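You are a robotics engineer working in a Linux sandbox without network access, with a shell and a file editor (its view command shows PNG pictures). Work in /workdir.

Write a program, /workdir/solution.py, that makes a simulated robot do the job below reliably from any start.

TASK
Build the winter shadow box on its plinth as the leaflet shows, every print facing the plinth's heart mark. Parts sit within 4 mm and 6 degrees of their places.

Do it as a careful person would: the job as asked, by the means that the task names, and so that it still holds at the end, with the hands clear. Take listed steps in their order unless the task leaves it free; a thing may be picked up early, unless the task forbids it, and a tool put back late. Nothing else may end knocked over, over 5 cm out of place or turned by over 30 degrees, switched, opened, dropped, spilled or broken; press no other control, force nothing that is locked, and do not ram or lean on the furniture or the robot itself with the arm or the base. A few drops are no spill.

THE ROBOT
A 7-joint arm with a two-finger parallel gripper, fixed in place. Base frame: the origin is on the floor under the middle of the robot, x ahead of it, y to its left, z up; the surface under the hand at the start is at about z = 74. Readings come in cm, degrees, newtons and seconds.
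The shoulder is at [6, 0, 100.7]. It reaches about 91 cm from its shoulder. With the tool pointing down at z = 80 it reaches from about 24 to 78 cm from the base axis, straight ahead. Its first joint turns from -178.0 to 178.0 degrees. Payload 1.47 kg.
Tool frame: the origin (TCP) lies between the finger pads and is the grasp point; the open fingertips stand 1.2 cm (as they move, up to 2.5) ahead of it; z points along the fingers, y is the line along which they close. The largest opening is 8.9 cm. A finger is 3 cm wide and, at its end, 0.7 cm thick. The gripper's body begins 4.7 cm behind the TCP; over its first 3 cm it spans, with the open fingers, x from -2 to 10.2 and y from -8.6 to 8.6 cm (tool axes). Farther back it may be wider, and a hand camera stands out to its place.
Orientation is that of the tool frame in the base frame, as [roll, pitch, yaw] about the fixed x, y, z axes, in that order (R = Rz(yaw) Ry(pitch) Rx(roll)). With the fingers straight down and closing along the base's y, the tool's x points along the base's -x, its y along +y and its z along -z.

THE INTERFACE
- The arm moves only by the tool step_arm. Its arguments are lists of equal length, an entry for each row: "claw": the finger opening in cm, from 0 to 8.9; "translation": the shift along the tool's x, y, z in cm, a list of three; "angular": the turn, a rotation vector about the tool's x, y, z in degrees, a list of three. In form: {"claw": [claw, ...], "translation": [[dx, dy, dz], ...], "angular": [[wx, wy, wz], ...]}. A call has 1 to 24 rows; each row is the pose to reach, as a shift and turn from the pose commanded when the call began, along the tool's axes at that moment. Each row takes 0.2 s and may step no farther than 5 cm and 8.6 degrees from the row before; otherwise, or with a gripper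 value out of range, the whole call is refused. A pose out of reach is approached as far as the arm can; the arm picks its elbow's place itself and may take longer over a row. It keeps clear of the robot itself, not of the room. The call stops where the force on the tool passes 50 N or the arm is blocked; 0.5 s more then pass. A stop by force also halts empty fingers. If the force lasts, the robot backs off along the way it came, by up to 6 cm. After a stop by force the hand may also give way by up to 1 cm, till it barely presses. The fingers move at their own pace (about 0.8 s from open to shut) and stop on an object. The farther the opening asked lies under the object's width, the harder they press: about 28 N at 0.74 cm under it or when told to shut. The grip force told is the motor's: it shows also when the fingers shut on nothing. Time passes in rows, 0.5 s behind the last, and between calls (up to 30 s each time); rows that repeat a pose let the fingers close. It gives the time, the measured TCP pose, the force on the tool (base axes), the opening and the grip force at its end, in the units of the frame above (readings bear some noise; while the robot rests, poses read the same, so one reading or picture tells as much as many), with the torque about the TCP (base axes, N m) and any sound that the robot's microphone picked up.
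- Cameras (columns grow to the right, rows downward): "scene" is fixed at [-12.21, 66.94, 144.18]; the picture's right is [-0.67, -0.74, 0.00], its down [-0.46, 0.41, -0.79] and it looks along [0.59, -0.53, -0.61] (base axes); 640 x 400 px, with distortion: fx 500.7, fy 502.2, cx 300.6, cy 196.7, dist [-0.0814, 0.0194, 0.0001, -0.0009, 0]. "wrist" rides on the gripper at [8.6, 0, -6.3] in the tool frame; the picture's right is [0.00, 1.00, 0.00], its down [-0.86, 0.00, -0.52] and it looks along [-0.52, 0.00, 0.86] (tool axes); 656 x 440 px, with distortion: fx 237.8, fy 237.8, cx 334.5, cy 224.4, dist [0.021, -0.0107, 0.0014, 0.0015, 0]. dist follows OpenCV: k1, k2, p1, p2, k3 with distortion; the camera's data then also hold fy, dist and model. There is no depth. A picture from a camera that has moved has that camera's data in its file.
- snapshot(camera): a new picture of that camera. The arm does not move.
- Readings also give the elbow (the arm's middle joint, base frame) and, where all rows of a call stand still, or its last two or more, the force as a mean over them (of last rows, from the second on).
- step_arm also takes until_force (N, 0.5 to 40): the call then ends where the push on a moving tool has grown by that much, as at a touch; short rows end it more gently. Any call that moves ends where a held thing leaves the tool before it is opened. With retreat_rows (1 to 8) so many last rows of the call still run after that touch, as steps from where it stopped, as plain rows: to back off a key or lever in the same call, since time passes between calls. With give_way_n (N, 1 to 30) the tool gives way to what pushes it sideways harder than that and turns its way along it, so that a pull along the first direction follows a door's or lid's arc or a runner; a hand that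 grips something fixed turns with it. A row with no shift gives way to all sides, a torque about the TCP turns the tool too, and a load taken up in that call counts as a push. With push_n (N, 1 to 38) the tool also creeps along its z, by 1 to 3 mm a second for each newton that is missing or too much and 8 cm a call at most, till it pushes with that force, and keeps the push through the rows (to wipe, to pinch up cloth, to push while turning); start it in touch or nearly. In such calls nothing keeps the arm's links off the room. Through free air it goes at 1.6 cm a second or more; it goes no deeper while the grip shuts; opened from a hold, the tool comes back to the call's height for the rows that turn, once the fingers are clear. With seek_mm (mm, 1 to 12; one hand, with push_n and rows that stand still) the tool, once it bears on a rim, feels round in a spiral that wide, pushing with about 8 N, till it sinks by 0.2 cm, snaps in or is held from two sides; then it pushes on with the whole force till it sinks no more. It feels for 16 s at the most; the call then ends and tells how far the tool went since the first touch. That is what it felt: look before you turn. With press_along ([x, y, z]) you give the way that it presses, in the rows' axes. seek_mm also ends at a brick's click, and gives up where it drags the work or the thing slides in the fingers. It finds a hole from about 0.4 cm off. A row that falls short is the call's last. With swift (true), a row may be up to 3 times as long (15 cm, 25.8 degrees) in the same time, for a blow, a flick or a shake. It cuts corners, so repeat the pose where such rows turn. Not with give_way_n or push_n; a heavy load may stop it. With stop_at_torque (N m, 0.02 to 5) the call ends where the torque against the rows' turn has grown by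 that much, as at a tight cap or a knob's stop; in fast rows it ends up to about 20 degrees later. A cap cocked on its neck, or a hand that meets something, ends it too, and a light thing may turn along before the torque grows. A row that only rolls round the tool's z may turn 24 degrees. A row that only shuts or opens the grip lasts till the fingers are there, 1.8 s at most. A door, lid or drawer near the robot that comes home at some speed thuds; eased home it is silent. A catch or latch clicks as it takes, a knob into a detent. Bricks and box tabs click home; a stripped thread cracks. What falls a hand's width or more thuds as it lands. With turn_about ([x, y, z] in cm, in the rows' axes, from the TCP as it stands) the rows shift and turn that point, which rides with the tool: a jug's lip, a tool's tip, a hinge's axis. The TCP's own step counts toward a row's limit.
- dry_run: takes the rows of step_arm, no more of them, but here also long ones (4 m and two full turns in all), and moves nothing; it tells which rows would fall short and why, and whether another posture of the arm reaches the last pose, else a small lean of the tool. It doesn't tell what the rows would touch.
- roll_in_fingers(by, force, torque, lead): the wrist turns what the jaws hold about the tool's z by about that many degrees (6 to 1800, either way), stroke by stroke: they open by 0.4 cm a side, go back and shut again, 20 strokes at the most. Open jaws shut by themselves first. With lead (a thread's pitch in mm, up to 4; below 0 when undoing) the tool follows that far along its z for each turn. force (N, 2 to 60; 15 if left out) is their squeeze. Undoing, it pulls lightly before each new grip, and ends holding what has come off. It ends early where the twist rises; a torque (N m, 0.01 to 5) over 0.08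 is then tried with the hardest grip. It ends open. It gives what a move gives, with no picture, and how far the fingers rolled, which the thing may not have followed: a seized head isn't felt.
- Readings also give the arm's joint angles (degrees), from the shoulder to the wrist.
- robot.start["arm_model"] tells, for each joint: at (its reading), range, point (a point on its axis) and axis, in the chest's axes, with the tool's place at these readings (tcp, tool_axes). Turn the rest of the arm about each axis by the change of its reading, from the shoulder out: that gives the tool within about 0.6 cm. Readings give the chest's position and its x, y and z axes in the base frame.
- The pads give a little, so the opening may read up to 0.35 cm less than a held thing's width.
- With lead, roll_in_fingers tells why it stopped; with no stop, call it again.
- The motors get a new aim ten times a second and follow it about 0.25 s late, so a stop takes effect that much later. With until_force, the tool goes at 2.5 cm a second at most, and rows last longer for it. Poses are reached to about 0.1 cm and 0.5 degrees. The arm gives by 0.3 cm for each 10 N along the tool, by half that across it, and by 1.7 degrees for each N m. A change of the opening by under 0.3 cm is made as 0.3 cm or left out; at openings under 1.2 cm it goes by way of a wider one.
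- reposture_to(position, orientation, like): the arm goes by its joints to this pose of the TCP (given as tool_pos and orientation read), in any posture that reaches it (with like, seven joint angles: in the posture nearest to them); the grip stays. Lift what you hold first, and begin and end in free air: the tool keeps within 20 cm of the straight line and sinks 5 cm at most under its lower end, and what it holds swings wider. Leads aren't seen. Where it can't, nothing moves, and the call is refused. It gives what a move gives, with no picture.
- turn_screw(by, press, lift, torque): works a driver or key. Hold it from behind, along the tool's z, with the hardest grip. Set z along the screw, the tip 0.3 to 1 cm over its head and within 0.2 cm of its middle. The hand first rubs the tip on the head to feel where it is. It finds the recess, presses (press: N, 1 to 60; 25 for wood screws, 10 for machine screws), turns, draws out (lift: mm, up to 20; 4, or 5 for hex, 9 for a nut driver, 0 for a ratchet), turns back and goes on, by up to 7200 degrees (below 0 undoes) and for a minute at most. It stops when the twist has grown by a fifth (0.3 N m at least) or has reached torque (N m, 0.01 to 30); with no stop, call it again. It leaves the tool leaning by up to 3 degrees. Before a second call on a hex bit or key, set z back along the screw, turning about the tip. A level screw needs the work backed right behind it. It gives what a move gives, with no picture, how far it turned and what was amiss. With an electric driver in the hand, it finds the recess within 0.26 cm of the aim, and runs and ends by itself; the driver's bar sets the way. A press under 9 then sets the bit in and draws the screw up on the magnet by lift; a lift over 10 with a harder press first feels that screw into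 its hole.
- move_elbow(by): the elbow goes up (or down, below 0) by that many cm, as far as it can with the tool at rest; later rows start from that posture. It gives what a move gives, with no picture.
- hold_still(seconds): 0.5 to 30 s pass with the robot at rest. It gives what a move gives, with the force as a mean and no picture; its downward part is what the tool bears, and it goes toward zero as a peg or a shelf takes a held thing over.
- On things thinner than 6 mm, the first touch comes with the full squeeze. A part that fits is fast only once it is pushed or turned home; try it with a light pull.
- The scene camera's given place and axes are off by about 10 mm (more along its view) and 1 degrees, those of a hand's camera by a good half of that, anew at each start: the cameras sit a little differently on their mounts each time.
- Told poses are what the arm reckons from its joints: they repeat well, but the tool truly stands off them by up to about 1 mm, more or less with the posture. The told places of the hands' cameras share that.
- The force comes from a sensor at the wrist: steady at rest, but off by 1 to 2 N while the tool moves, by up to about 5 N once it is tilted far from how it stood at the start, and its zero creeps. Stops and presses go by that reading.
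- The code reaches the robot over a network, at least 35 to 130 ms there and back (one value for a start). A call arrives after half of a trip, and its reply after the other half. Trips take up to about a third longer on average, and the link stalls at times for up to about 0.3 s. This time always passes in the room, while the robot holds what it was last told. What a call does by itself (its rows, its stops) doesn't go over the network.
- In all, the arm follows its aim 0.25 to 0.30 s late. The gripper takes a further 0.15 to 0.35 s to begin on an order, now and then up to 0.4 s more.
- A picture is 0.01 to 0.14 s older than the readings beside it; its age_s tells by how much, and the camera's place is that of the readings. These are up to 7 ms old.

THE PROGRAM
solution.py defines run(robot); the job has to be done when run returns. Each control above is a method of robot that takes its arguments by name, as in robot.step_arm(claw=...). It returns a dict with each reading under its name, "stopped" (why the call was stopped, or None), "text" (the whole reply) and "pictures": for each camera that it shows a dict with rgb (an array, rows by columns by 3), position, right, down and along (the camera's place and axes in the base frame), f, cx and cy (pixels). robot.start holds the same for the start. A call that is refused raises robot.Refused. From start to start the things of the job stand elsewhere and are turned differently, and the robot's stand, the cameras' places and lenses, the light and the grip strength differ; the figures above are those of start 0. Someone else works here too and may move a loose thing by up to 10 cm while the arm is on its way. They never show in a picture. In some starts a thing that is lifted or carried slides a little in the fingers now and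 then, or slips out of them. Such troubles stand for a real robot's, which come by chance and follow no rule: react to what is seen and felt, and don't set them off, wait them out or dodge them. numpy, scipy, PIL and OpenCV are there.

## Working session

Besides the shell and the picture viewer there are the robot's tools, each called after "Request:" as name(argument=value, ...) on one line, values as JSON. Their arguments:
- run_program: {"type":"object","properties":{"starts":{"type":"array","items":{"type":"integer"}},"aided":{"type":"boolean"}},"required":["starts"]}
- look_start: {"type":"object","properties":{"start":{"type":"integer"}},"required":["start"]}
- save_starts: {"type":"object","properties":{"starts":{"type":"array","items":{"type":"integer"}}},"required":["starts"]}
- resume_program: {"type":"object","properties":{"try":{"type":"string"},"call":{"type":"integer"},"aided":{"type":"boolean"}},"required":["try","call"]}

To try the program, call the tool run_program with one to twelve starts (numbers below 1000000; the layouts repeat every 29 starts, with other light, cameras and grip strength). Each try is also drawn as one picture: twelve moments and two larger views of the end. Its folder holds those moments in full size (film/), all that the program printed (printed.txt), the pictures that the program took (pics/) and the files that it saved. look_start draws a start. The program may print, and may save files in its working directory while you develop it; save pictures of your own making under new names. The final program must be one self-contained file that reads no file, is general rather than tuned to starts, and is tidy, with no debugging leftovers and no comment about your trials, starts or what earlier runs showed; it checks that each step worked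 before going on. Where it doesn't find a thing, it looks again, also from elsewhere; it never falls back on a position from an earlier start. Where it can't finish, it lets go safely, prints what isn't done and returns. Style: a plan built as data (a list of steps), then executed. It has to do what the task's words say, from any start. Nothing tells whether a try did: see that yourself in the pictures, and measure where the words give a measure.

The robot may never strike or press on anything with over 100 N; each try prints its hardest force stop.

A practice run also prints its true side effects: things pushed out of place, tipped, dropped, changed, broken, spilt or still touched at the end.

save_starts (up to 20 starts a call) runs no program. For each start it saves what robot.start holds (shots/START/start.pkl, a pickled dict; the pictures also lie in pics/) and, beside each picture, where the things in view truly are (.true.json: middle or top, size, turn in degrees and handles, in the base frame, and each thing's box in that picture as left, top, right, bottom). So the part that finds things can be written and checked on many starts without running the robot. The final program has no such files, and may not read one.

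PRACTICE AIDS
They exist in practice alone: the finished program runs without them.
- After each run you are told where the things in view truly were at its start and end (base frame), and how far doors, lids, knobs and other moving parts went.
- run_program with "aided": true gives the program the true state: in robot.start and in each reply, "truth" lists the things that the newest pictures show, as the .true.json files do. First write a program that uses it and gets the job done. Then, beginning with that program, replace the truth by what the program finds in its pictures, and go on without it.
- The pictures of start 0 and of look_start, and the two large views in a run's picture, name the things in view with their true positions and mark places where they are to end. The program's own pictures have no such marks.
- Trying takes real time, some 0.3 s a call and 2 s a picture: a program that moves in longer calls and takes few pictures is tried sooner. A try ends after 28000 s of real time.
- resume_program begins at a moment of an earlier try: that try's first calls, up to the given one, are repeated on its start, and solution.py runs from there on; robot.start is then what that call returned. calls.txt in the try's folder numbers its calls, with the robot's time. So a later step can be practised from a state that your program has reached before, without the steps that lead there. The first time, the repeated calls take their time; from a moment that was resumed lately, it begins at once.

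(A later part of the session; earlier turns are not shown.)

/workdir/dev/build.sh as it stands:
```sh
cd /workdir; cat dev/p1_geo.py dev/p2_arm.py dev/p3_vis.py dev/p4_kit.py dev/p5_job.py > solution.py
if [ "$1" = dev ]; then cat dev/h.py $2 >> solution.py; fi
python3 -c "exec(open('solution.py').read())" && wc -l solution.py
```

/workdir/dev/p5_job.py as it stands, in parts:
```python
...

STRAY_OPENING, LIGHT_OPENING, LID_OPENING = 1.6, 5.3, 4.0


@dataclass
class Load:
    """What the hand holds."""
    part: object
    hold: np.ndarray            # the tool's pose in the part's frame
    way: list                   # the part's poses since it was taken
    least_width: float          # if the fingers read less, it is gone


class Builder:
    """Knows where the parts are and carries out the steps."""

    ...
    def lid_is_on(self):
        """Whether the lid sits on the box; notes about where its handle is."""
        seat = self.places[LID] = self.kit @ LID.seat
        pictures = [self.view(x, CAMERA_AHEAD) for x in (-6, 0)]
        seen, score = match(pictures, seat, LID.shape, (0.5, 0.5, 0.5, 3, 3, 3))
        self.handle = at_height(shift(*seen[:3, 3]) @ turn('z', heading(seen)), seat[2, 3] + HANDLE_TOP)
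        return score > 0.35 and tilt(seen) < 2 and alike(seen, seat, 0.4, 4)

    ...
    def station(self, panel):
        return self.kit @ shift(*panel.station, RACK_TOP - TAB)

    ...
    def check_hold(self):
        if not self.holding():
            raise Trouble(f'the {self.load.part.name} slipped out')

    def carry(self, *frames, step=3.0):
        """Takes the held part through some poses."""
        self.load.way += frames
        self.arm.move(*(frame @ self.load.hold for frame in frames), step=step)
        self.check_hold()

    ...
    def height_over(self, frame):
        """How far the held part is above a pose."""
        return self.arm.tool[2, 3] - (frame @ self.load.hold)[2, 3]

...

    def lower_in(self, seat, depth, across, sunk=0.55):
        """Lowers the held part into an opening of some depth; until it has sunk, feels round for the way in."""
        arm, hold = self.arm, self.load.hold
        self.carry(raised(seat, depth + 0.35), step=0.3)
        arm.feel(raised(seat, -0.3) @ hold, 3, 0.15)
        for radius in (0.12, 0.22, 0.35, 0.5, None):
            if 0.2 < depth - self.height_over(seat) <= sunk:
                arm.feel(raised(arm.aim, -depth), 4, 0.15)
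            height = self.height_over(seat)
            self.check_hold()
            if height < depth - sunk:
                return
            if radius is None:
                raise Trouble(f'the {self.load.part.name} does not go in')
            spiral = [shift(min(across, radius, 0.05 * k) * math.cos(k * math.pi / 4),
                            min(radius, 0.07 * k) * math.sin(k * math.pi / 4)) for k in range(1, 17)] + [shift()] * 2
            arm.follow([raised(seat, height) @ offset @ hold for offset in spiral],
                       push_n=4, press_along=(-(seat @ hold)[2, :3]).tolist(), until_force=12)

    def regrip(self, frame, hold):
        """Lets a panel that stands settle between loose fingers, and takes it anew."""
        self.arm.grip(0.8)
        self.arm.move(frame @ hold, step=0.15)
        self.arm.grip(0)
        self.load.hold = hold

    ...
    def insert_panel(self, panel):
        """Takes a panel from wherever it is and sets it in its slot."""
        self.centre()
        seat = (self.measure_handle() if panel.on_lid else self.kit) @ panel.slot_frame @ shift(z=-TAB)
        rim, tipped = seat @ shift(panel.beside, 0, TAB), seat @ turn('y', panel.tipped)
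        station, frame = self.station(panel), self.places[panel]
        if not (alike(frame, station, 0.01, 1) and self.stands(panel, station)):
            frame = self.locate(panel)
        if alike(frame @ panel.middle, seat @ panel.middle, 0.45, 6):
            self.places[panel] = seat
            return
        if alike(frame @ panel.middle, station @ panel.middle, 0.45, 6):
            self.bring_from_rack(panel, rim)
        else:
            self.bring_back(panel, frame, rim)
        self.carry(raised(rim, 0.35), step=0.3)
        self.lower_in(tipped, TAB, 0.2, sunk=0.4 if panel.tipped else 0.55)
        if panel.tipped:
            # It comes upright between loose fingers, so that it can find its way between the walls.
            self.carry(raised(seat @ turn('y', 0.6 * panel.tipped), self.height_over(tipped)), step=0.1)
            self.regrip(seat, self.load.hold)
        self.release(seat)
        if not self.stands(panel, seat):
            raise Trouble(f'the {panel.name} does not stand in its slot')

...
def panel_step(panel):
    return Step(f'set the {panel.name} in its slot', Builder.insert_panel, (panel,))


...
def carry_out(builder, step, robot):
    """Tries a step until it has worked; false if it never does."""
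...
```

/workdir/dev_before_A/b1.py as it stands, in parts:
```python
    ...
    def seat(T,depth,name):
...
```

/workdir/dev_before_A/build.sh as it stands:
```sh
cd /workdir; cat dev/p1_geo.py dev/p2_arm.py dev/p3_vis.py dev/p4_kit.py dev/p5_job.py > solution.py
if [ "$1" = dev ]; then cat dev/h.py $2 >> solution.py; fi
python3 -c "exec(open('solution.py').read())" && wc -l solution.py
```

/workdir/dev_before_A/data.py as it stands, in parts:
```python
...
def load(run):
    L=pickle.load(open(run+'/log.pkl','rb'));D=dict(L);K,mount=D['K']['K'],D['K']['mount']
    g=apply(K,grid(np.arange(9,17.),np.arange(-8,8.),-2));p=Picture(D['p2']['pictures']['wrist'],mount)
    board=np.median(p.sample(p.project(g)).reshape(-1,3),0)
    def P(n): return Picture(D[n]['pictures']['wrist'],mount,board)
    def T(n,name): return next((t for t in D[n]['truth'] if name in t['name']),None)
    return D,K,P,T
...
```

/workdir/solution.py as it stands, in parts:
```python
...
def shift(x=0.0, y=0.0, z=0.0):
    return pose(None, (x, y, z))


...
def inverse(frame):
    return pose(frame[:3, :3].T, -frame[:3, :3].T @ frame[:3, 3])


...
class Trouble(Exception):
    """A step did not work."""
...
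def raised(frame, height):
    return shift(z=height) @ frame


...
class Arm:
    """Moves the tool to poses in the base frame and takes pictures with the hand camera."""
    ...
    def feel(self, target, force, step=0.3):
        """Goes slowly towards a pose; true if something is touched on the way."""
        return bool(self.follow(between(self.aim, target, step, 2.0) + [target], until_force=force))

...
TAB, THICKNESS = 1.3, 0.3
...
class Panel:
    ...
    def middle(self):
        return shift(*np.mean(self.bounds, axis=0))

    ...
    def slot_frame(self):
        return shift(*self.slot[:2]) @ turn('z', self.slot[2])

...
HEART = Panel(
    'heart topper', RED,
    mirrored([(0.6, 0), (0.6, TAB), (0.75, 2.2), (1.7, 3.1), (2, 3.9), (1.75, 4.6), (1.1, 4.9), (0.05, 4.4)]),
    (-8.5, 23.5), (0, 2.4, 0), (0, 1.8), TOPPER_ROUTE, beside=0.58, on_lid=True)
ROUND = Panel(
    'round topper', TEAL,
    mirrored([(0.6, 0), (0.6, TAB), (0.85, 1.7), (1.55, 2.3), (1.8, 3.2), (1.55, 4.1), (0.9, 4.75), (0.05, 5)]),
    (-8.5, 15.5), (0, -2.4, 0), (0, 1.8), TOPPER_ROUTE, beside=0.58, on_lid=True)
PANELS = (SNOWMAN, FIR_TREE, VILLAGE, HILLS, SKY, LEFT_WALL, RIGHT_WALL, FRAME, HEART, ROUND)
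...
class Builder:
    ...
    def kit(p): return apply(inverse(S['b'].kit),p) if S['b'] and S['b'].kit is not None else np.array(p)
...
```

```bash
cd /workdir; awk '/== put the lid/,/== take the hand/' runs/034_start297/out.txt 2>/dev/null; awk '/== put the lid/,/== take the hand/' runs/036_start297/out.txt | cut -c1-220; echo -----; grep -h HANDLE runs/036_start*/out.txt | cut -c1-140
```

```text
[308] == put the lid on 609.6
[320]   pose lid 3 [  1.43 -18.97  -0.71] 1.3 -12 0.61 | shadow box lid [  1.43 -18.97  -0.5 ] tilt 0 yaw -102.0
[326]   pose lid 3 [  1.42 -18.96  -0.69] 0.7 -11 0.67 | shadow box lid [  1.43 -18.97  -0.5 ] tilt 0 yaw -102.0
[330]   match [-0.04 -0.02 -0.    0.    0.    0.  ] 0.78 | shadow box lid [  1.43 -18.97  -0.5 ] tilt 0 yaw -102.0
[333] took lid 1.8 yaw -101 pitch 1 [10.5, 5.3, -13.3, 139.6, 3.2, 35.2, -83.8]
[335]   lift_to 1.6
[336]   match [-0.02 -0.07 -0.55 -0.39  0.01  0.12] 0.7 | shadow box lid [-0.07 -0.07 12.2 ] tilt 1 yaw -90.0
[339]   lower_in [-0.01  0.04 -0.09] [ 0.4 -0.3  0.5]
[346]   match [ 0.    0.1  -0.05  0.31  0.17 -0.19] 0.73 | shadow box lid [0.03 0.13 9.6 ] tilt 0 yaw -90.0
[346]   lid_on True [ 0.    0.1  10.9  -0.   -0.   -0.19]
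[346] == set the round topper in its slot 661.2
[350]   HANDLE [-0.06  0.13 10.91 -0.   -0.    0.11] [(array([0.03, 0.13, 9.6 ]), -90.0)]
[352]   match [ 0.09 -0.04 -0.13  0.   -0.67  0.  ] 0.74 | round topper [-8.47 15.43  0.9 ] tilt 0 yaw -90.0
[356] took round topper 0.33 yaw -90 pitch 0 [33.1, 10.7, 12.8, 131.1, -3.9, 38.6, -41.3]
[357] BUMP [-8.62 15.5   0.78] [ 0.9 -0.4 -0.3] 0.33 stopped in row 3: the force on the tool changed by as much as was asked; the commanded pose now lies on the row's line, as far along as the tool got
[359] BUMP [-8.72 15.49  1.71] [ 1.8  0.  -0.3] 0.33 stopped in row 4: the force on the tool changed by as much as was asked; the commanded pose now lies on the row's line, as far along as the tool got
[363]   set_down [-9.3 15.5 -0.4] 0 hold [-0.    0.    6.51] yaw -90 pitch 0
[364]   inhand [ 0.05 -0.08  0.2 ] tilt 3
[368]   REGRIP 0.29
[369]   inhand [-0.06  0.07  0.21] tilt 0
[372]   set_down [-9.3 15.5 -0.4] 0 hold [-0.    0.    4.27] yaw -90 pitch 0
[373]   inhand [0.04 0.05 0.1 ] tilt 0
[381]   set_down [ 0.52 -2.27 10.91] 0 hold [-0.    0.    4.26] yaw -90 pitch 0
[382]   inhand [-0.    0.13  0.09] tilt 0
[385]   lower_in [0.03 0.06 0.  ] [-0.3 -0.2  0.8]
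[390]   match [-0.04  0.07  0.02 -0.    0.49  0.  ] 0.68 | round topper [-0.07 -2.27 12.2 ] tilt 1 yaw -90.0
[390] == set the heart topper in its slot 734.7
[394]   HANDLE [-0.1   0.21 10.92 -0.   -0.   -0.19] [(array([-0.07,  0.13,  9.6 ]), -90.0)]
[396]   match [ 0.05 -0.03 -0.16 -0.    0.45 -0.  ] 0.57 | heart topper [-8.47 23.43  0.9 ] tilt 0 yaw -90.0
[400] took heart topper 0.29 yaw -90 pitch 0 [37.0, 20.7, 15.8, 117.3, -8.0, 42.9, -32.3]
[405] BUMP [ 0.64  4.3  11.64] [ 0.6  0.7 -0.3] 0.29 stopped in row 10: the force on the tool changed by as much as was asked; the commanded pose now lies on the row's line, as far along as the tool got
[409]   set_down [ 0.49  2.61 10.92] 0 hold [ 0.   -0.    5.37] yaw -90 pitch 0
[410]   inhand [-0.06  0.12  0.13] tilt 0
[414]   REGRIP 0.29
[415]   inhand [-0.01  0.13  0.17] tilt 0
[418]   set_down [ 0.49  2.61 10.92] 0 hold [-0.    0.    4.25] yaw -90 pitch 0
[419]   inhand [-0.05  0.23  0.13] tilt 0
[426] TROUBLE lower_in the heart topper does not go in
[427] let_go True [-0.12  2.64 15.13] | heart topper [-0.17  2.83 13.5 ] tilt 1 yaw -90.0
[433]   lower_in [-0.01 -0.02 -0.02] [-0.3 -0.5  0.3]
[441]   HANDLE [-0.02 -0.14 10.93 -0.   -0.   -0.12] [(array([ 0.03, -0.17,  9.6 ]), -90.0)]
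[451]   NEAR heart topper [ 0.52  2.8  13.48] [ 0. -0.  1.] 0.67 | heart topper [ 0.53  2.73 13.5 ] tilt 0 yaw -90.0
[456] took heart topper 0.29 yaw -89 pitch 0 [15.7, -2.3, 10.3, 123.1, 0.4, 58.6, -65.4]
[458]   lift_to 2.6
[460]   set_down [ 0.56  2.26 10.93] 0 hold [ 0.   -0.    6.83] yaw -90 pitch 0
[461]   inhand [-0.05 -0.25  0.12] tilt 10
[463] TEXT ['heard: thud']
[465]   REGRIP 0.0
[466]   inhand [  0.12   8.18 -12.44] tilt 158
[467] TROUBLE carry the heart topper slipped out
[468] let_go False [ 0.51  2.23 15.58] | shadow box lid [ 0.03 -0.27  9.7 ] tilt 0 yaw -90.0
[474]   HANDLE [ 0.03 -0.22 10.93 -0.   -0.   -0.55] [(array([ 0.03, -0.27,  9.7 ]), -90.0)]
[484]   NEAR heart topper [ 0.2  10.4   0.74] [ 18.  -6. -21.] 0.2 | heart topper [ 0.53 10.43  0.9 ] tilt 158 yaw 89.0
[494]   NEAR heart topper [ 0.88 10.49  0.8 ] [22.  6. 17.] 0.32 | heart topper [ 0.53 10.43  0.9 ] tilt 158 yaw 89.0
[499] took heart topper 0.29 yaw -72 pitch 17 [22.0, 23.8, 20.1, 110.5, -26.3, 59.9, -50.9]
[502]   lift_to 2.6
[504]   set_down [ 0.63  2.17 10.93] 0 hold [0.   1.58 5.14] yaw -91 pitch 40
[505]   inhand [-0.01  0.04  0.43] tilt 136
[509]   REGRIP 0.0
[510]   inhand [  0.04   7.83 -12.9 ] tilt 100
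[511] TROUBLE carry the heart topper slipped out
[512] let_go False [ 0.6   2.15 15.57] | shadow box lid [ 0.03 -0.27  9.6 ] tilt 0 yaw -90.0
[518]   HANDLE [ 0.02 -0.21 10.94 -0.   -0.   -0.55] [(array([ 0.03, -0.27,  9.6 ]), -90.0)]
[528]   NEAR heart topper [ 0.77 10.09  0.29] [-99.  -1.  -1.] 0.32 | heart topper [0.73 9.93 0.4 ] tilt 100 yaw 90.0
[538]   NEAR heart topper [ 0.77 10.07  0.29] [-100.   -1.   -1.] 0.49 | heart topper [0.73 9.93 0.4 ] tilt 100 yaw 90.0
[548] took heart topper 0.29 yaw -90 pitch 30 [30.7, 33.0, 16.5, 98.7, -30.8, 74.7, -28.2]
[552]   lift_to 3.7
[554]   set_down [ 0.62  2.19 10.94] 0 hold [ 0.   -2.32  4.61] yaw -90 pitch 70
[555]   inhand [-0.03 -0.05  0.82] tilt 1
[559]   REGRIP 0.29
[560]   inhand [0.01 0.04 0.15] tilt 1
[563]   set_down [ 0.62  2.19 10.94] 0 hold [-0.    0.    4.22] yaw -91 pitch 0
[564]   inhand [-0.05  0.02  0.12] tilt 0
[568]   lower_in [ 0.14  0.1  -0.02] [0.3 0.3 3.5]
[573]   match [0.11 0.13 0.09 0.   0.64 0.  ] 0.79 | heart topper [ 0.13  2.33 12.2 ] tilt 1 yaw -91.0
[573] == take the hand away 1037.3
-----
[366]   HANDLE [ 0.02  0.12 10.9  -0.   -0.   -0.04] [(array([0.  , 0.09, 9.53]), -90.0)]
[409]   HANDLE [ 0.13  0.17 10.9  -0.   -0.   -0.4 ] [(array([0.1 , 0.09, 9.63]), -90.0)]
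[350]   HANDLE [-0.06  0.13 10.91 -0.   -0.    0.11] [(array([0.03, 0.13, 9.6 ]), -90.0)]
[394]   HANDLE [-0.1   0.21 10.92 -0.   -0.   -0.19] [(array([-0.07,  0.13,  9.6 ]), -90.0)]
[441]   HANDLE [-0.02 -0.14 10.93 -0.   -0.   -0.12] [(array([ 0.03, -0.17,  9.6 ]), -90.0)]
[474]   HANDLE [ 0.03 -0.22 10.93 -0.   -0.   -0.55] [(array([ 0.03, -0.27,  9.7 ]), -90.0)]
[518]   HANDLE [ 0.02 -0.21 10.94 -0.   -0.   -0.55] [(array([ 0.03, -0.27,  9.6 ]), -90.0)]
[331]   HANDLE [-0.01  0.07 10.92 -0.   -0.    0.19] [(array([0.03, 0.17, 9.6 ]), 90.0)]
[358]   HANDLE [-0.08 -0.04 10.93 -0.   -0.    0.01] [(array([-0.07,  0.07,  9.6 ]), 90.0)]
[330]   HANDLE [ 0.01  0.14 10.91 -0.   -0.   -0.11] [(array([-0.  ,  0.16,  9.53]), 90.0)]
[357]   HANDLE [ 0.03  0.09 10.91 -0.   -0.   -0.45] [(array([-0.  ,  0.16,  9.53]), 90.0)]
[333]   HANDLE [ 0.05  0.06 10.92 -0.   -0.   -0.19] [(array([0.12, 0.02, 9.48]), -90.0)]
[360]   HANDLE [-0.02  0.1  10.92 -0.   -0.   -0.13] [(array([0.02, 0.02, 9.48]), -90.0)]
[334]   HANDLE [ 0.11 -0.03 10.92 -0.   -0.   -0.23] [(array([ 0.12, -0.07,  9.67]), -90.0)]
[361]   HANDLE [ 0.12 -0.04 10.92 -0.   -0.    0.05] [(array([ 0.12, -0.07,  9.67]), -90.0)]
[341]   HANDLE [ 0.06  0.1  10.91 -0.   -0.    0.1 ] [(array([0.05, 0.07, 9.54]), -90.0)]
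[368]   HANDLE [ 0.04  0.11 10.92 -0.   -0.   -0.35] [(array([0.05, 0.07, 9.54]), -90.0)]
[333]   HANDLE [ 0.06  0.04 10.9   0.   -0.   -0.13] [(array([0.07, 0.02, 9.59]), -90.0)]
[360]   HANDLE [ 0.06  0.05 10.91  0.   -0.    0.16] [(array([0.07, 0.02, 9.59]), -90.0)]
[374]   HANDLE [ 0.04  0.08 10.91  0.   -0.   -0.16] [(array([-0.03,  0.1 ,  9.5 ]), 90.0)]
[410]   HANDLE [ 0.1   0.1  10.91  0.   -0.   -0.67] [(array([0.07, 0.1 , 9.5 ]), 90.0)]
[347]   HANDLE [ 0.01  0.06 10.92 -0.   -0.    0.31] [(array([-0.02,  0.09,  9.56]), 90.0)]
[374]   HANDLE [ 0.04 -0.   10.93 -0.   -0.    0.16] [(array([-0.02, -0.01,  9.56]), 90.0)]
[352]   HANDLE [-0.06  0.01 10.92  0.   -0.    0.15] [(array([-0.11,  0.02,  9.54]), -90.0)]
[379]   HANDLE [-0.04  0.07 10.93  0.   -0.   -0.09] [(array([-0.01,  0.12,  9.54]), -90.0)]
[368]   HANDLE [-0.04  0.1  10.91 -0.   -0.   -0.12] [(array([-0.02,  0.15,  9.52]), 90.0)]
[395]   HANDLE [ 0.02  0.1  10.92 -0.   -0.   -0.03] [(array([-0.02,  0.05,  9.52]), 90.0)]
```

```bash
cd /workdir && awk '/== put the lid/,/== set the round/' runs/036_start296/out.txt | cut -c1-200; echo ----;  awk '/== put the lid/,/== set the round/' runs/036_start306/out.txt | cut -c1-200; python3 dev/st.py 036 | head -12
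```

```text
[299] == put the lid on 605.8
[311]   pose lid 3 [ -5.31 -27.73  -1.01] 6.2 -76 0.55 | shadow box lid [ -5.31 -27.7   -0.77] tilt 5 yaw -166.0
[317]   pose lid 3 [ -5.29 -27.7   -0.93] 5.9 -76 0.72 | shadow box lid [ -5.31 -27.7   -0.77] tilt 5 yaw -166.0
[320]   match [-0.   -0.03  0.    0.    0.    0.  ] 0.76 | shadow box lid [ -5.31 -27.7   -0.77] tilt 5 yaw -166.0
[322] TROUBLE take the fingers missed the lid
[323] let_go False [ -5.39 -27.97   1.71] | shadow box lid [ -7.31 -35.4   -1.57] tilt 0 yaw -175.0
[337]   pose lid 3 [ -7.34 -35.51  -1.89] 2.0 -85 0.46 | shadow box lid [ -7.31 -35.4   -1.57] tilt 0 yaw -175.0
[343]   pose lid 3 [ -7.23 -35.34  -1.74] 0.9 -85 0.75 | shadow box lid [ -7.31 -35.4   -1.57] tilt 0 yaw -175.0
[346]   match [ 0.03 -0.03  0.    0.    0.    0.  ] 0.8 | shadow box lid [ -7.31 -35.4   -1.57] tilt 0 yaw -175.0
[349] took lid 1.8 yaw -175 pitch 1 [0.1, -6.0, -15.1, 154.9, -1.1, 31.1, -18.8]
[351]   lift_to 1.5
[352]   match [ 0.03 -0.15 -0.08  1.08 -1.   -0.11] 0.59 | shadow box lid [ 0.1  -0.11 12.43] tilt 1 yaw -91.0
[355]   lower_in [-0.    0.04  0.04] [-0.8  0.8 -0.1]
[362]   match [ 0.01  0.11 -0.02  0.82  0.15  0.1 ] 0.69 | shadow box lid [0.   0.09 9.53] tilt 0 yaw -90.0
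[362]   lid_on True [ 0.01  0.11 10.9  -0.   -0.    0.1 ]
[362] == set the round topper in its slot 702.2
----
[305] == put the lid on 642.4
[317]   pose lid 3 [ -5.95 -23.87  -0.74] 1.3 -13 0.42 | shadow box lid [ -5.98 -23.81  -0.6 ] tilt 0 yaw 77.0
[323]   pose lid 3 [ -5.97 -23.8   -0.74] 0.8 -13 0.67 | shadow box lid [ -5.98 -23.81  -0.6 ] tilt 0 yaw 77.0
[326]   match [ 0.   -0.04  0.    0.    0.    0.  ] 0.79 | shadow box lid [ -5.98 -23.81  -0.6 ] tilt 0 yaw 77.0
[329] took lid 1.8 yaw -103 pitch 1 [19.6, -33.5, -31.4, 172.3, -25.5, 39.8, -64.2]
[330] STOP step_arm stopped in row 6: the held thing left the tool; the commanded pose is now the measured one [ -5.96 -23.83  11.91] [0.1, -0.3, 0.0] 1.0
[330] TROUBLE carry the arm stopped: stopped in row 6: the held thing left the tool; the commanded pose is now the measured one
[331] let_go False [ -5.96 -23.83  11.91] | shadow box lid [ -5.98 -23.71  -0.6 ] tilt 0 yaw 74.0
[345]   pose lid 3 [ -5.98 -23.82  -0.71] 1.5 -16 0.49 | shadow box lid [ -5.98 -23.71  -0.6 ] tilt 0 yaw 74.0
[351]   pose lid 3 [ -6.01 -23.76  -0.79] 0.2 -16 0.67 | shadow box lid [ -5.98 -23.71  -0.6 ] tilt 0 yaw 74.0
[354]   match [ 0.01 -0.04  0.    0.    0.    0.  ] 0.8 | shadow box lid [ -5.98 -23.71  -0.6 ] tilt 0 yaw 74.0
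[357] took lid 1.8 yaw -106 pitch 0 [19.5, -33.2, -30.4, 172.2, -25.5, 40.1, -60.9]
[359]   lift_to 1.6
[360]   match [-0.03 -0.03  0.05  0.14  0.    0.  ] 0.7 | shadow box lid [-0.03  0.1  12.7 ] tilt 0 yaw 90.0
[363]   lower_in [-0.03 -0.   -0.03] [0.4 0.1 0.2]
[370]   match [ 0.05  0.04 -0.04  0.44 -0.01  0.04] 0.74 | shadow box lid [-0.03  0.1   9.5 ] tilt 0 yaw 90.0
[370]   lid_on True [ 0.05  0.04 10.9   0.   -0.    0.04]
[370] == set the round topper in its slot 737.0
snowman [(3, 8), (4, 4)] z 0.0 0.02 |F|max [0.8 0.6 3.5] inhand [ 0.   -0.04] [0.03 0.04]
fir [(3, 8), (4, 4)] z 0.0 0.03 |F|max [1.8 1.3 4.2] inhand [ 0.01 -0.02] [0.04 0.07]
village [(3, 6), (4, 4), (5, 2)] z -0.01 0.01 |F|max [0.9 1.1 4.3] inhand [ 0.02 -0.01] [0.03 0.07]
snowy [(3, 8), (4, 3), (5, 1)] z 0.0 0.06 |F|max [1.7 3.1 5.2] inhand [0. 0.] [0.03 0.07]
tea [(3, 10), (4, 2)] z 0.68 0.85 |F|max [2.3 1.4 5.6] inhand  
night [(3, 6), (4, 5), (5, 1)] z -0.0 0.02 |F|max [1.9 1.6 4.2] inhand [-0.   -0.01] [0.03 0.05]
left [(3, 8), (4, 4)] z -0.02 0.02 |F|max [0.9 1.2 5. ] inhand [ 0.01 -0.01] [0.05 0.05]
right [(3, 10), (4, 1), (5, 1)] z 0.0 0.04 |F|max [1.7 1.4 4.7] inhand [ 0.   -0.01] [0.05 0.05]
window [(3, 7), (4, 3), (5, 2)] z 0.61 0.69 |F|max [1.  2.8 4.5] inhand [ 0.01 -0.03] [0.04 0.06]
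lid [(3, 12)] z -0.03 0.05 |F|max [1. 1. 1.] inhand  
round [(3, 11), (4, 1)] z -0.0 0.02 |F|max [0.9 1.3 3.1] inhand [ 0.01 -0.01] [0.04 0.07]
heart [(3, 5), (4, 7), (7, 1)] z -0.0 0.02 |F|max [1.4 1.8 4.3] inhand [-0.   -0.01] [0.04 0.1 ]
```

```bash
cd /workdir && python3 - <<'EOF'
def sub(path, old, new):
    s=open(path).read(); assert s.count(old)==1,(path,old,s.count(old)); open(path,'w').write(s.replace(old,new))
J='dev/p5_job.py'
s=open(J).read()
a=s.index('    def lower_in(');b=s.index('    def regrip(')
s=s[:a]+'''    def lower_in(self, seat, depth, across, sunk=0.55, search=FIRM_SEARCH):
        """Lowers the held part into an opening of some depth; until it has sunk, feels round for the way in."""
        arm, hold = self.arm, self.load.hold

        def is_in():
            if 0.2 < depth - self.height_over(seat) <= sunk:
                arm.feel(raised(arm.aim, -depth), 4, 0.15)
            self.check_hold()
            return depth - self.height_over(seat) > sunk

        for x, y, radii in search:
            start = seat @ shift(x, y)
            self.carry(raised(start, depth + 0.35), step=0.3)
            arm.feel(raised(start, -0.3) @ hold, 3, 0.15)
            if is_in():
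                return
            for radius in radii:
                arm.follow([raised(start, self.height_over(seat)) @ offset @ hold for offset in spiral(radius, across)],
                           push_n=4, press_along=(-(seat @ hold)[2, :3]).tolist(), until_force=12)
                if is_in():
                    return
            self.carry(raised(arm.aim, 0.4) @ inverse(hold), step=0.3)
        raise Trouble(f'the {self.load.part.name} does not go in')

'''+s[b:]
open(J,'w').write(s)
sub(J,'''STRAY_OPENING, LIGHT_OPENING, LID_OPENING = 1.6, 5.3, 4.0
''','''STRAY_OPENING, LIGHT_OPENING, LID_OPENING = 1.6, 5.3, 4.0
# Ways to feel for an opening: where the part is set down, and the radii of the spirals that it makes there.
# The lid would slide along with a wide spiral, so on the lid the part is lifted from one small spiral to the next.
FIRM_SEARCH = ((0, 0, (0.12, 0.22, 0.35, 0.5)),)
LID_SEARCH = tuple((x, y, (0.12,)) for x, y in (
    (0, 0), (0, -0.28), (0, 0.28), (-0.15, 0), (0.15, 0), (-0.15, -0.28), (0.15, 0.28), (0.15, -0.28), (-0.15, 0.28),
    (0, -0.55), (0, 0.55)))


def spiral(radius, across):
    """Shifts that wind out to a radius, but no farther than `across` along x, and come back to the middle."""
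    return [shift(min(across, radius, 0.05 * k) * math.cos(k * math.pi / 4),
                  min(radius, 0.07 * k) * math.sin(k * math.pi / 4)) for k in range(1, 17)] + [shift()] * 2
''')
sub(J,'''        self.lower_in(tipped, TAB, 0.2, sunk=0.4 if panel.tipped else 0.55)
''','''        self.lower_in(tipped, TAB, 0.2, 0.4 if panel.tipped else 0.55, LID_SEARCH if panel.on_lid else FIRM_SEARCH)
''')
EOF
grep -n "== set the round" runs/036_start298/out.txt runs/036_start300/out.txt; cat > dev/x_hop.py <<'EOF'

def run(robot):
    import pickle
    np.set_printoptions(precision=2,suppress=True,linewidth=200)
    D=pickle.load(open('/workdir/runs/036_start298/log.pkl','rb')) if False else None
    b=Builder(robot);arm=b.arm
    b.kit=np.array(KIT);arm.mount=np.array(MOUNT);arm.board=np.array(BOARD)
    b.places={p:b.kit@p.slot_frame@shift(z=-TAB) for p in PANELS if not p.on_lid}
    b.places.update({p:b.station(p) for p in (HEART,ROUND)})
    print(b.lid_is_on())
    li=Builder.lower_in;fo=Arm.follow;N=[0]
    def follow(a,p,**k):
        N[0]+='push_n' in k
        return fo(a,p,**k)
    Arm.follow=follow
    def lower_in(b,seat,*a,**k):
        if b.load.part.on_lid and len(a)==4:
            errs=((0.1,0.3),(-0.12,-0.35),(0.2,0),(-0.2,0.1),(0,0.5),(0.15,-0.45),(-0.2,0.35),(0,-0.3))
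            for e in errs:
                N[0]=0
                try: li(b,seat@shift(*e),*a,**k);ok=True
                except Trouble as t: ok=False
                off=(arm.tool-seat@b.load.hold)[:3,3]
                T=[(t['name'][:5],t['centre'],t['tilt']) for t in robot.snapshot(camera='wrist')['truth'] if 'centre' in t and ('lid' in t['name'] or b.load.part.name in t['name'])]
                print(b.load.part.name,e,ok,N[0],off,arm.force,T)
                if ok: seat=shift(off[0],off[1])@seat
                b.carry(raised(seat,TAB+0.5),step=0.3)
        return li(b,seat,*a,**k)
    Builder.lower_in=lower_in
    for p in (ROUND,HEART): print(carry_out(b,panel_step(p),robot))
EOF
python3 - <<'EOF'
import pickle,numpy as np
D=pickle.load(open('/workdir/runs/036_start298/log.pkl','rb'))
s=open('/workdir/dev/x_hop.py').read().replace("    D=pickle.load(open('/workdir/runs/036_start298/log.pkl','rb')) if False else None\n","")
s=f"\nKIT={D['K'].tolist()}\nMOUNT={D['mount'].tolist()}\nBOARD={D['board'].tolist()}\n"+s
open('/workdir/dev/x_hop.py','w').write(s)
EOF
bash dev/build.sh; awk 'length>120{print FILENAME": "FNR": "length}' solution.py; cat dev/x_hop.py >> solution.py
```

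```text
runs/036_start298/out.txt:88:[327] == set the round topper in its slot 641.4
runs/036_start300/out.txt:88:[329] == set the round topper in its slot 629.6
1293 solution.py
```

Request:
resume_program(try="036_start298", call=327, aided=true)

```text
start 298: the program ran to its end; ended at 1159 s after 269 calls; force stops 0; side effects: none; picture: runs/037_start298/film.png
truly, at the start (base frame, cm): night sky panel middle [61.7, 46.5, 80.5], turned -90.0 degrees; snowy hills panel middle [53.2, 46.5, 78.9], turned -90.0 degrees; village panel middle [48.7, 46.5, 78.7], turned -90.0 degrees; fir tree middle [43.2, 50.5, 78.2], turned -90.0 degrees; snowman middle [43.2, 42.5, 78.0], turned -90.0 degrees; side wall middle [56.7, 7.5, 80.5], turned -90.0 degrees; side wall middle [61.7, 7.5, 80.5], turned -90.0 degrees; window frame middle [57.5, 46.5, 80.5], turned -90.0 degrees; heart topper middle [37.7, 50.5, 77.8], turned -90.0 degrees; round topper middle [37.7, 42.5, 77.8], turned -90.0 degrees; battery tea light middle [63.2, 24.1, 77.3], turned 178.0 degrees; shadow box lid middle [42.1, 4.0, 76.4], turned 93.0 degrees; slotted plinth middle [46.2, 27.0, 76.0], turned -90.0 degrees; shadow box kit board middle [49.2, 27.0, 75.3], turned -90.0 degrees
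truly, at the end (base frame, cm): village panel middle [44.8, 27.1, 79.1], turned -90.0 degrees; fir tree middle [42.9, 30.4, 78.6], turned -90.0 degrees; snowman middle [42.8, 23.7, 78.4], turned -90.0 degrees; side wall middle [46.3, 33.7, 80.9], turned -180.0 degrees; side wall middle [46.3, 20.3, 80.9], turned 180.0 degrees; window frame middle [40.7, 27.0, 80.9], turned -90.0 degrees; heart topper middle [46.4, 29.2, 89.1], turned -90.0 degrees; round topper middle [46.4, 24.4, 89.1], turned -90.0 degrees; shadow box lid middle [46.4, 26.8, 86.6], turned 90.0 degrees; slotted plinth middle [46.2, 27.1, 76.0], turned -90.0 degrees; shadow box kit board middle [49.2, 27.0, 75.3], turned -90.0 degrees; shadow box leaflet middle [79.0, 32.4, 87.3], turned -89.0 degrees
True
round topper (0.1, 0.3) True 1 [ 0.07  0.27 -0.02] [-0.9  0.4  4.1] [('round', [46.3, 24.9, 89.1], 0), ('shado', [46.3, 27.3, 86.5], 0)]
round topper (-0.12, -0.35) True 7 [ 0.1  -0.1  -0.03] [-1.2  0.6  3.7] [('round', [46.4, 24.8, 89.1], 0), ('shado', [46.4, 27.2, 86.5], 0)]
round topper (0.2, 0) True 3 [-0.01  0.01 -0.  ] [0.4 0.7 0.4] [('round', [46.3, 24.8, 89.2], 0), ('shado', [46.3, 27.2, 86.5], 0)]
round topper (-0.2, 0.1) True 4 [-0.04  0.07 -0.01] [0.2 0.5 0.4] [('round', [46.3, 24.9, 89.1], 0), ('shado', [46.3, 27.2, 86.5], 0)]
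round topper (0, 0.5) True 2 [ 0.03  0.15 -0.  ] [ 0.7 -1.6  1.6] [('round', [46.3, 25.0, 89.2], 0), ('shado', [46.3, 27.4, 86.6], 0)]
round topper (0.15, -0.45) True 3 [ 0.14 -0.18 -0.01] [-2.6  0.5  3.5] [('round', [46.5, 24.8, 89.1], 0), ('shado', [46.4, 27.2, 86.6], 0)]
round topper (-0.2, 0.35) True 2 [-0.09  0.11 -0.02] [-0.2  0.7  4.1] [('round', [46.4, 25.0, 89.1], 0), ('shado', [46.4, 27.3, 86.5], 0)]
round topper (0, -0.3) True 1 [ 0.02 -0.3  -0.03] [0.2 1.1 3.3] [('round', [46.4, 24.7, 89.1], 0), ('shado', [46.4, 27.0, 86.5], 0)]
True
heart topper (0.1, 0.3) True 2 [ 0.11  0.08 -0.03] [0.1 0.2 4.1] [('heart', [46.4, 29.5, 89.1], 0), ('shado', [46.4, 27.1, 86.5], 0)]
heart topper (-0.12, -0.35) True 0 [-0.13 -0.35  0.  ] [-0.1  1.2  0.3] [('heart', [46.3, 29.1, 89.1], 0), ('shado', [46.3, 26.8, 86.5], 0)]
heart topper (0.2, 0) True 3 [ 0.01  0.02 -0.01] [-0.2  1.1 -0.2] [('heart', [46.3, 29.1, 89.1], 0), ('shado', [46.3, 26.8, 86.6], 0)]
heart topper (-0.2, 0.1) True 4 [-0.06  0.08  0.  ] [-0.5  0.8  0. ] [('heart', [46.3, 29.2, 89.1], 0), ('shado', [46.3, 26.9, 86.5], 0)]
heart topper (0, 0.5) True 2 [0.09 0.23 0.  ] [0.1 1.  2.8] [('heart', [46.4, 29.5, 89.1], 0), ('shado', [46.4, 27.0, 86.5], 0)]
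heart topper (0.15, -0.45) True 3 [ 0.1  -0.12 -0.01] [-2.4  0.3  3.9] [('heart', [46.5, 29.3, 89.1], 0), ('shado', [46.4, 26.9, 86.5], 0)]
heart topper (-0.2, 0.35) True 7 [-0.05  0.09 -0.01] [-0.2  0.7  0. ] [('heart', [46.4, 29.4, 89.1], 0), ('shado', [46.4, 27.0, 86.5], 0)]
heart topper (0, -0.3) True 1 [ 0.02 -0.31 -0.02] [-0.8  0.9  3.7] [('heart', [46.4, 29.1, 89.1], 0), ('shado', [46.4, 26.8, 86.5], 0)]
True
```

```bash
cd /workdir; bash dev/build.sh && md5sum solution.py && grep -c -E "truth|pickle|open\(" solution.py; tail -45 solution.py
```

```text
1293 solution.py
c57541c168e6c57d336cd0a42a7caf70  solution.py
0
Step = namedtuple('Step', 'title action arguments', defaults=((),))


def panel_step(panel):
    return Step(f'set the {panel.name} in its slot', Builder.insert_panel, (panel,))


PLAN = [
    Step('find the plinth', Builder.find_plinth),
    panel_step(SNOWMAN),
    panel_step(FIR_TREE),
    panel_step(VILLAGE),
    panel_step(HILLS),
    Step('set the tea light in its well', Builder.insert_light),
    panel_step(SKY),
    panel_step(LEFT_WALL),
    panel_step(RIGHT_WALL),
    panel_step(FRAME),
    Step('put the lid on', Builder.put_lid_on),
    panel_step(ROUND),
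    panel_step(HEART),
    Step('take the hand away', Builder.withdraw),
]


def carry_out(builder, step, robot):
    """Tries a step until it has worked; false if it never does."""
    for _ in range(ATTEMPTS):
        try:
            step.action(builder, *step.arguments)
            return True
        except (Trouble, robot.Refused) as trouble:
            print(f'{step.title}: {trouble}')
            with suppress(Trouble, robot.Refused):
                builder.let_go()
    return False


def run(robot):
    builder = Builder(robot)
    for number, step in enumerate(PLAN):
        if not carry_out(builder, step, robot):
            print('Not done:', '; '.join(left.title for left in PLAN[number:]))
            return
    print('The shadow box is built.')
```

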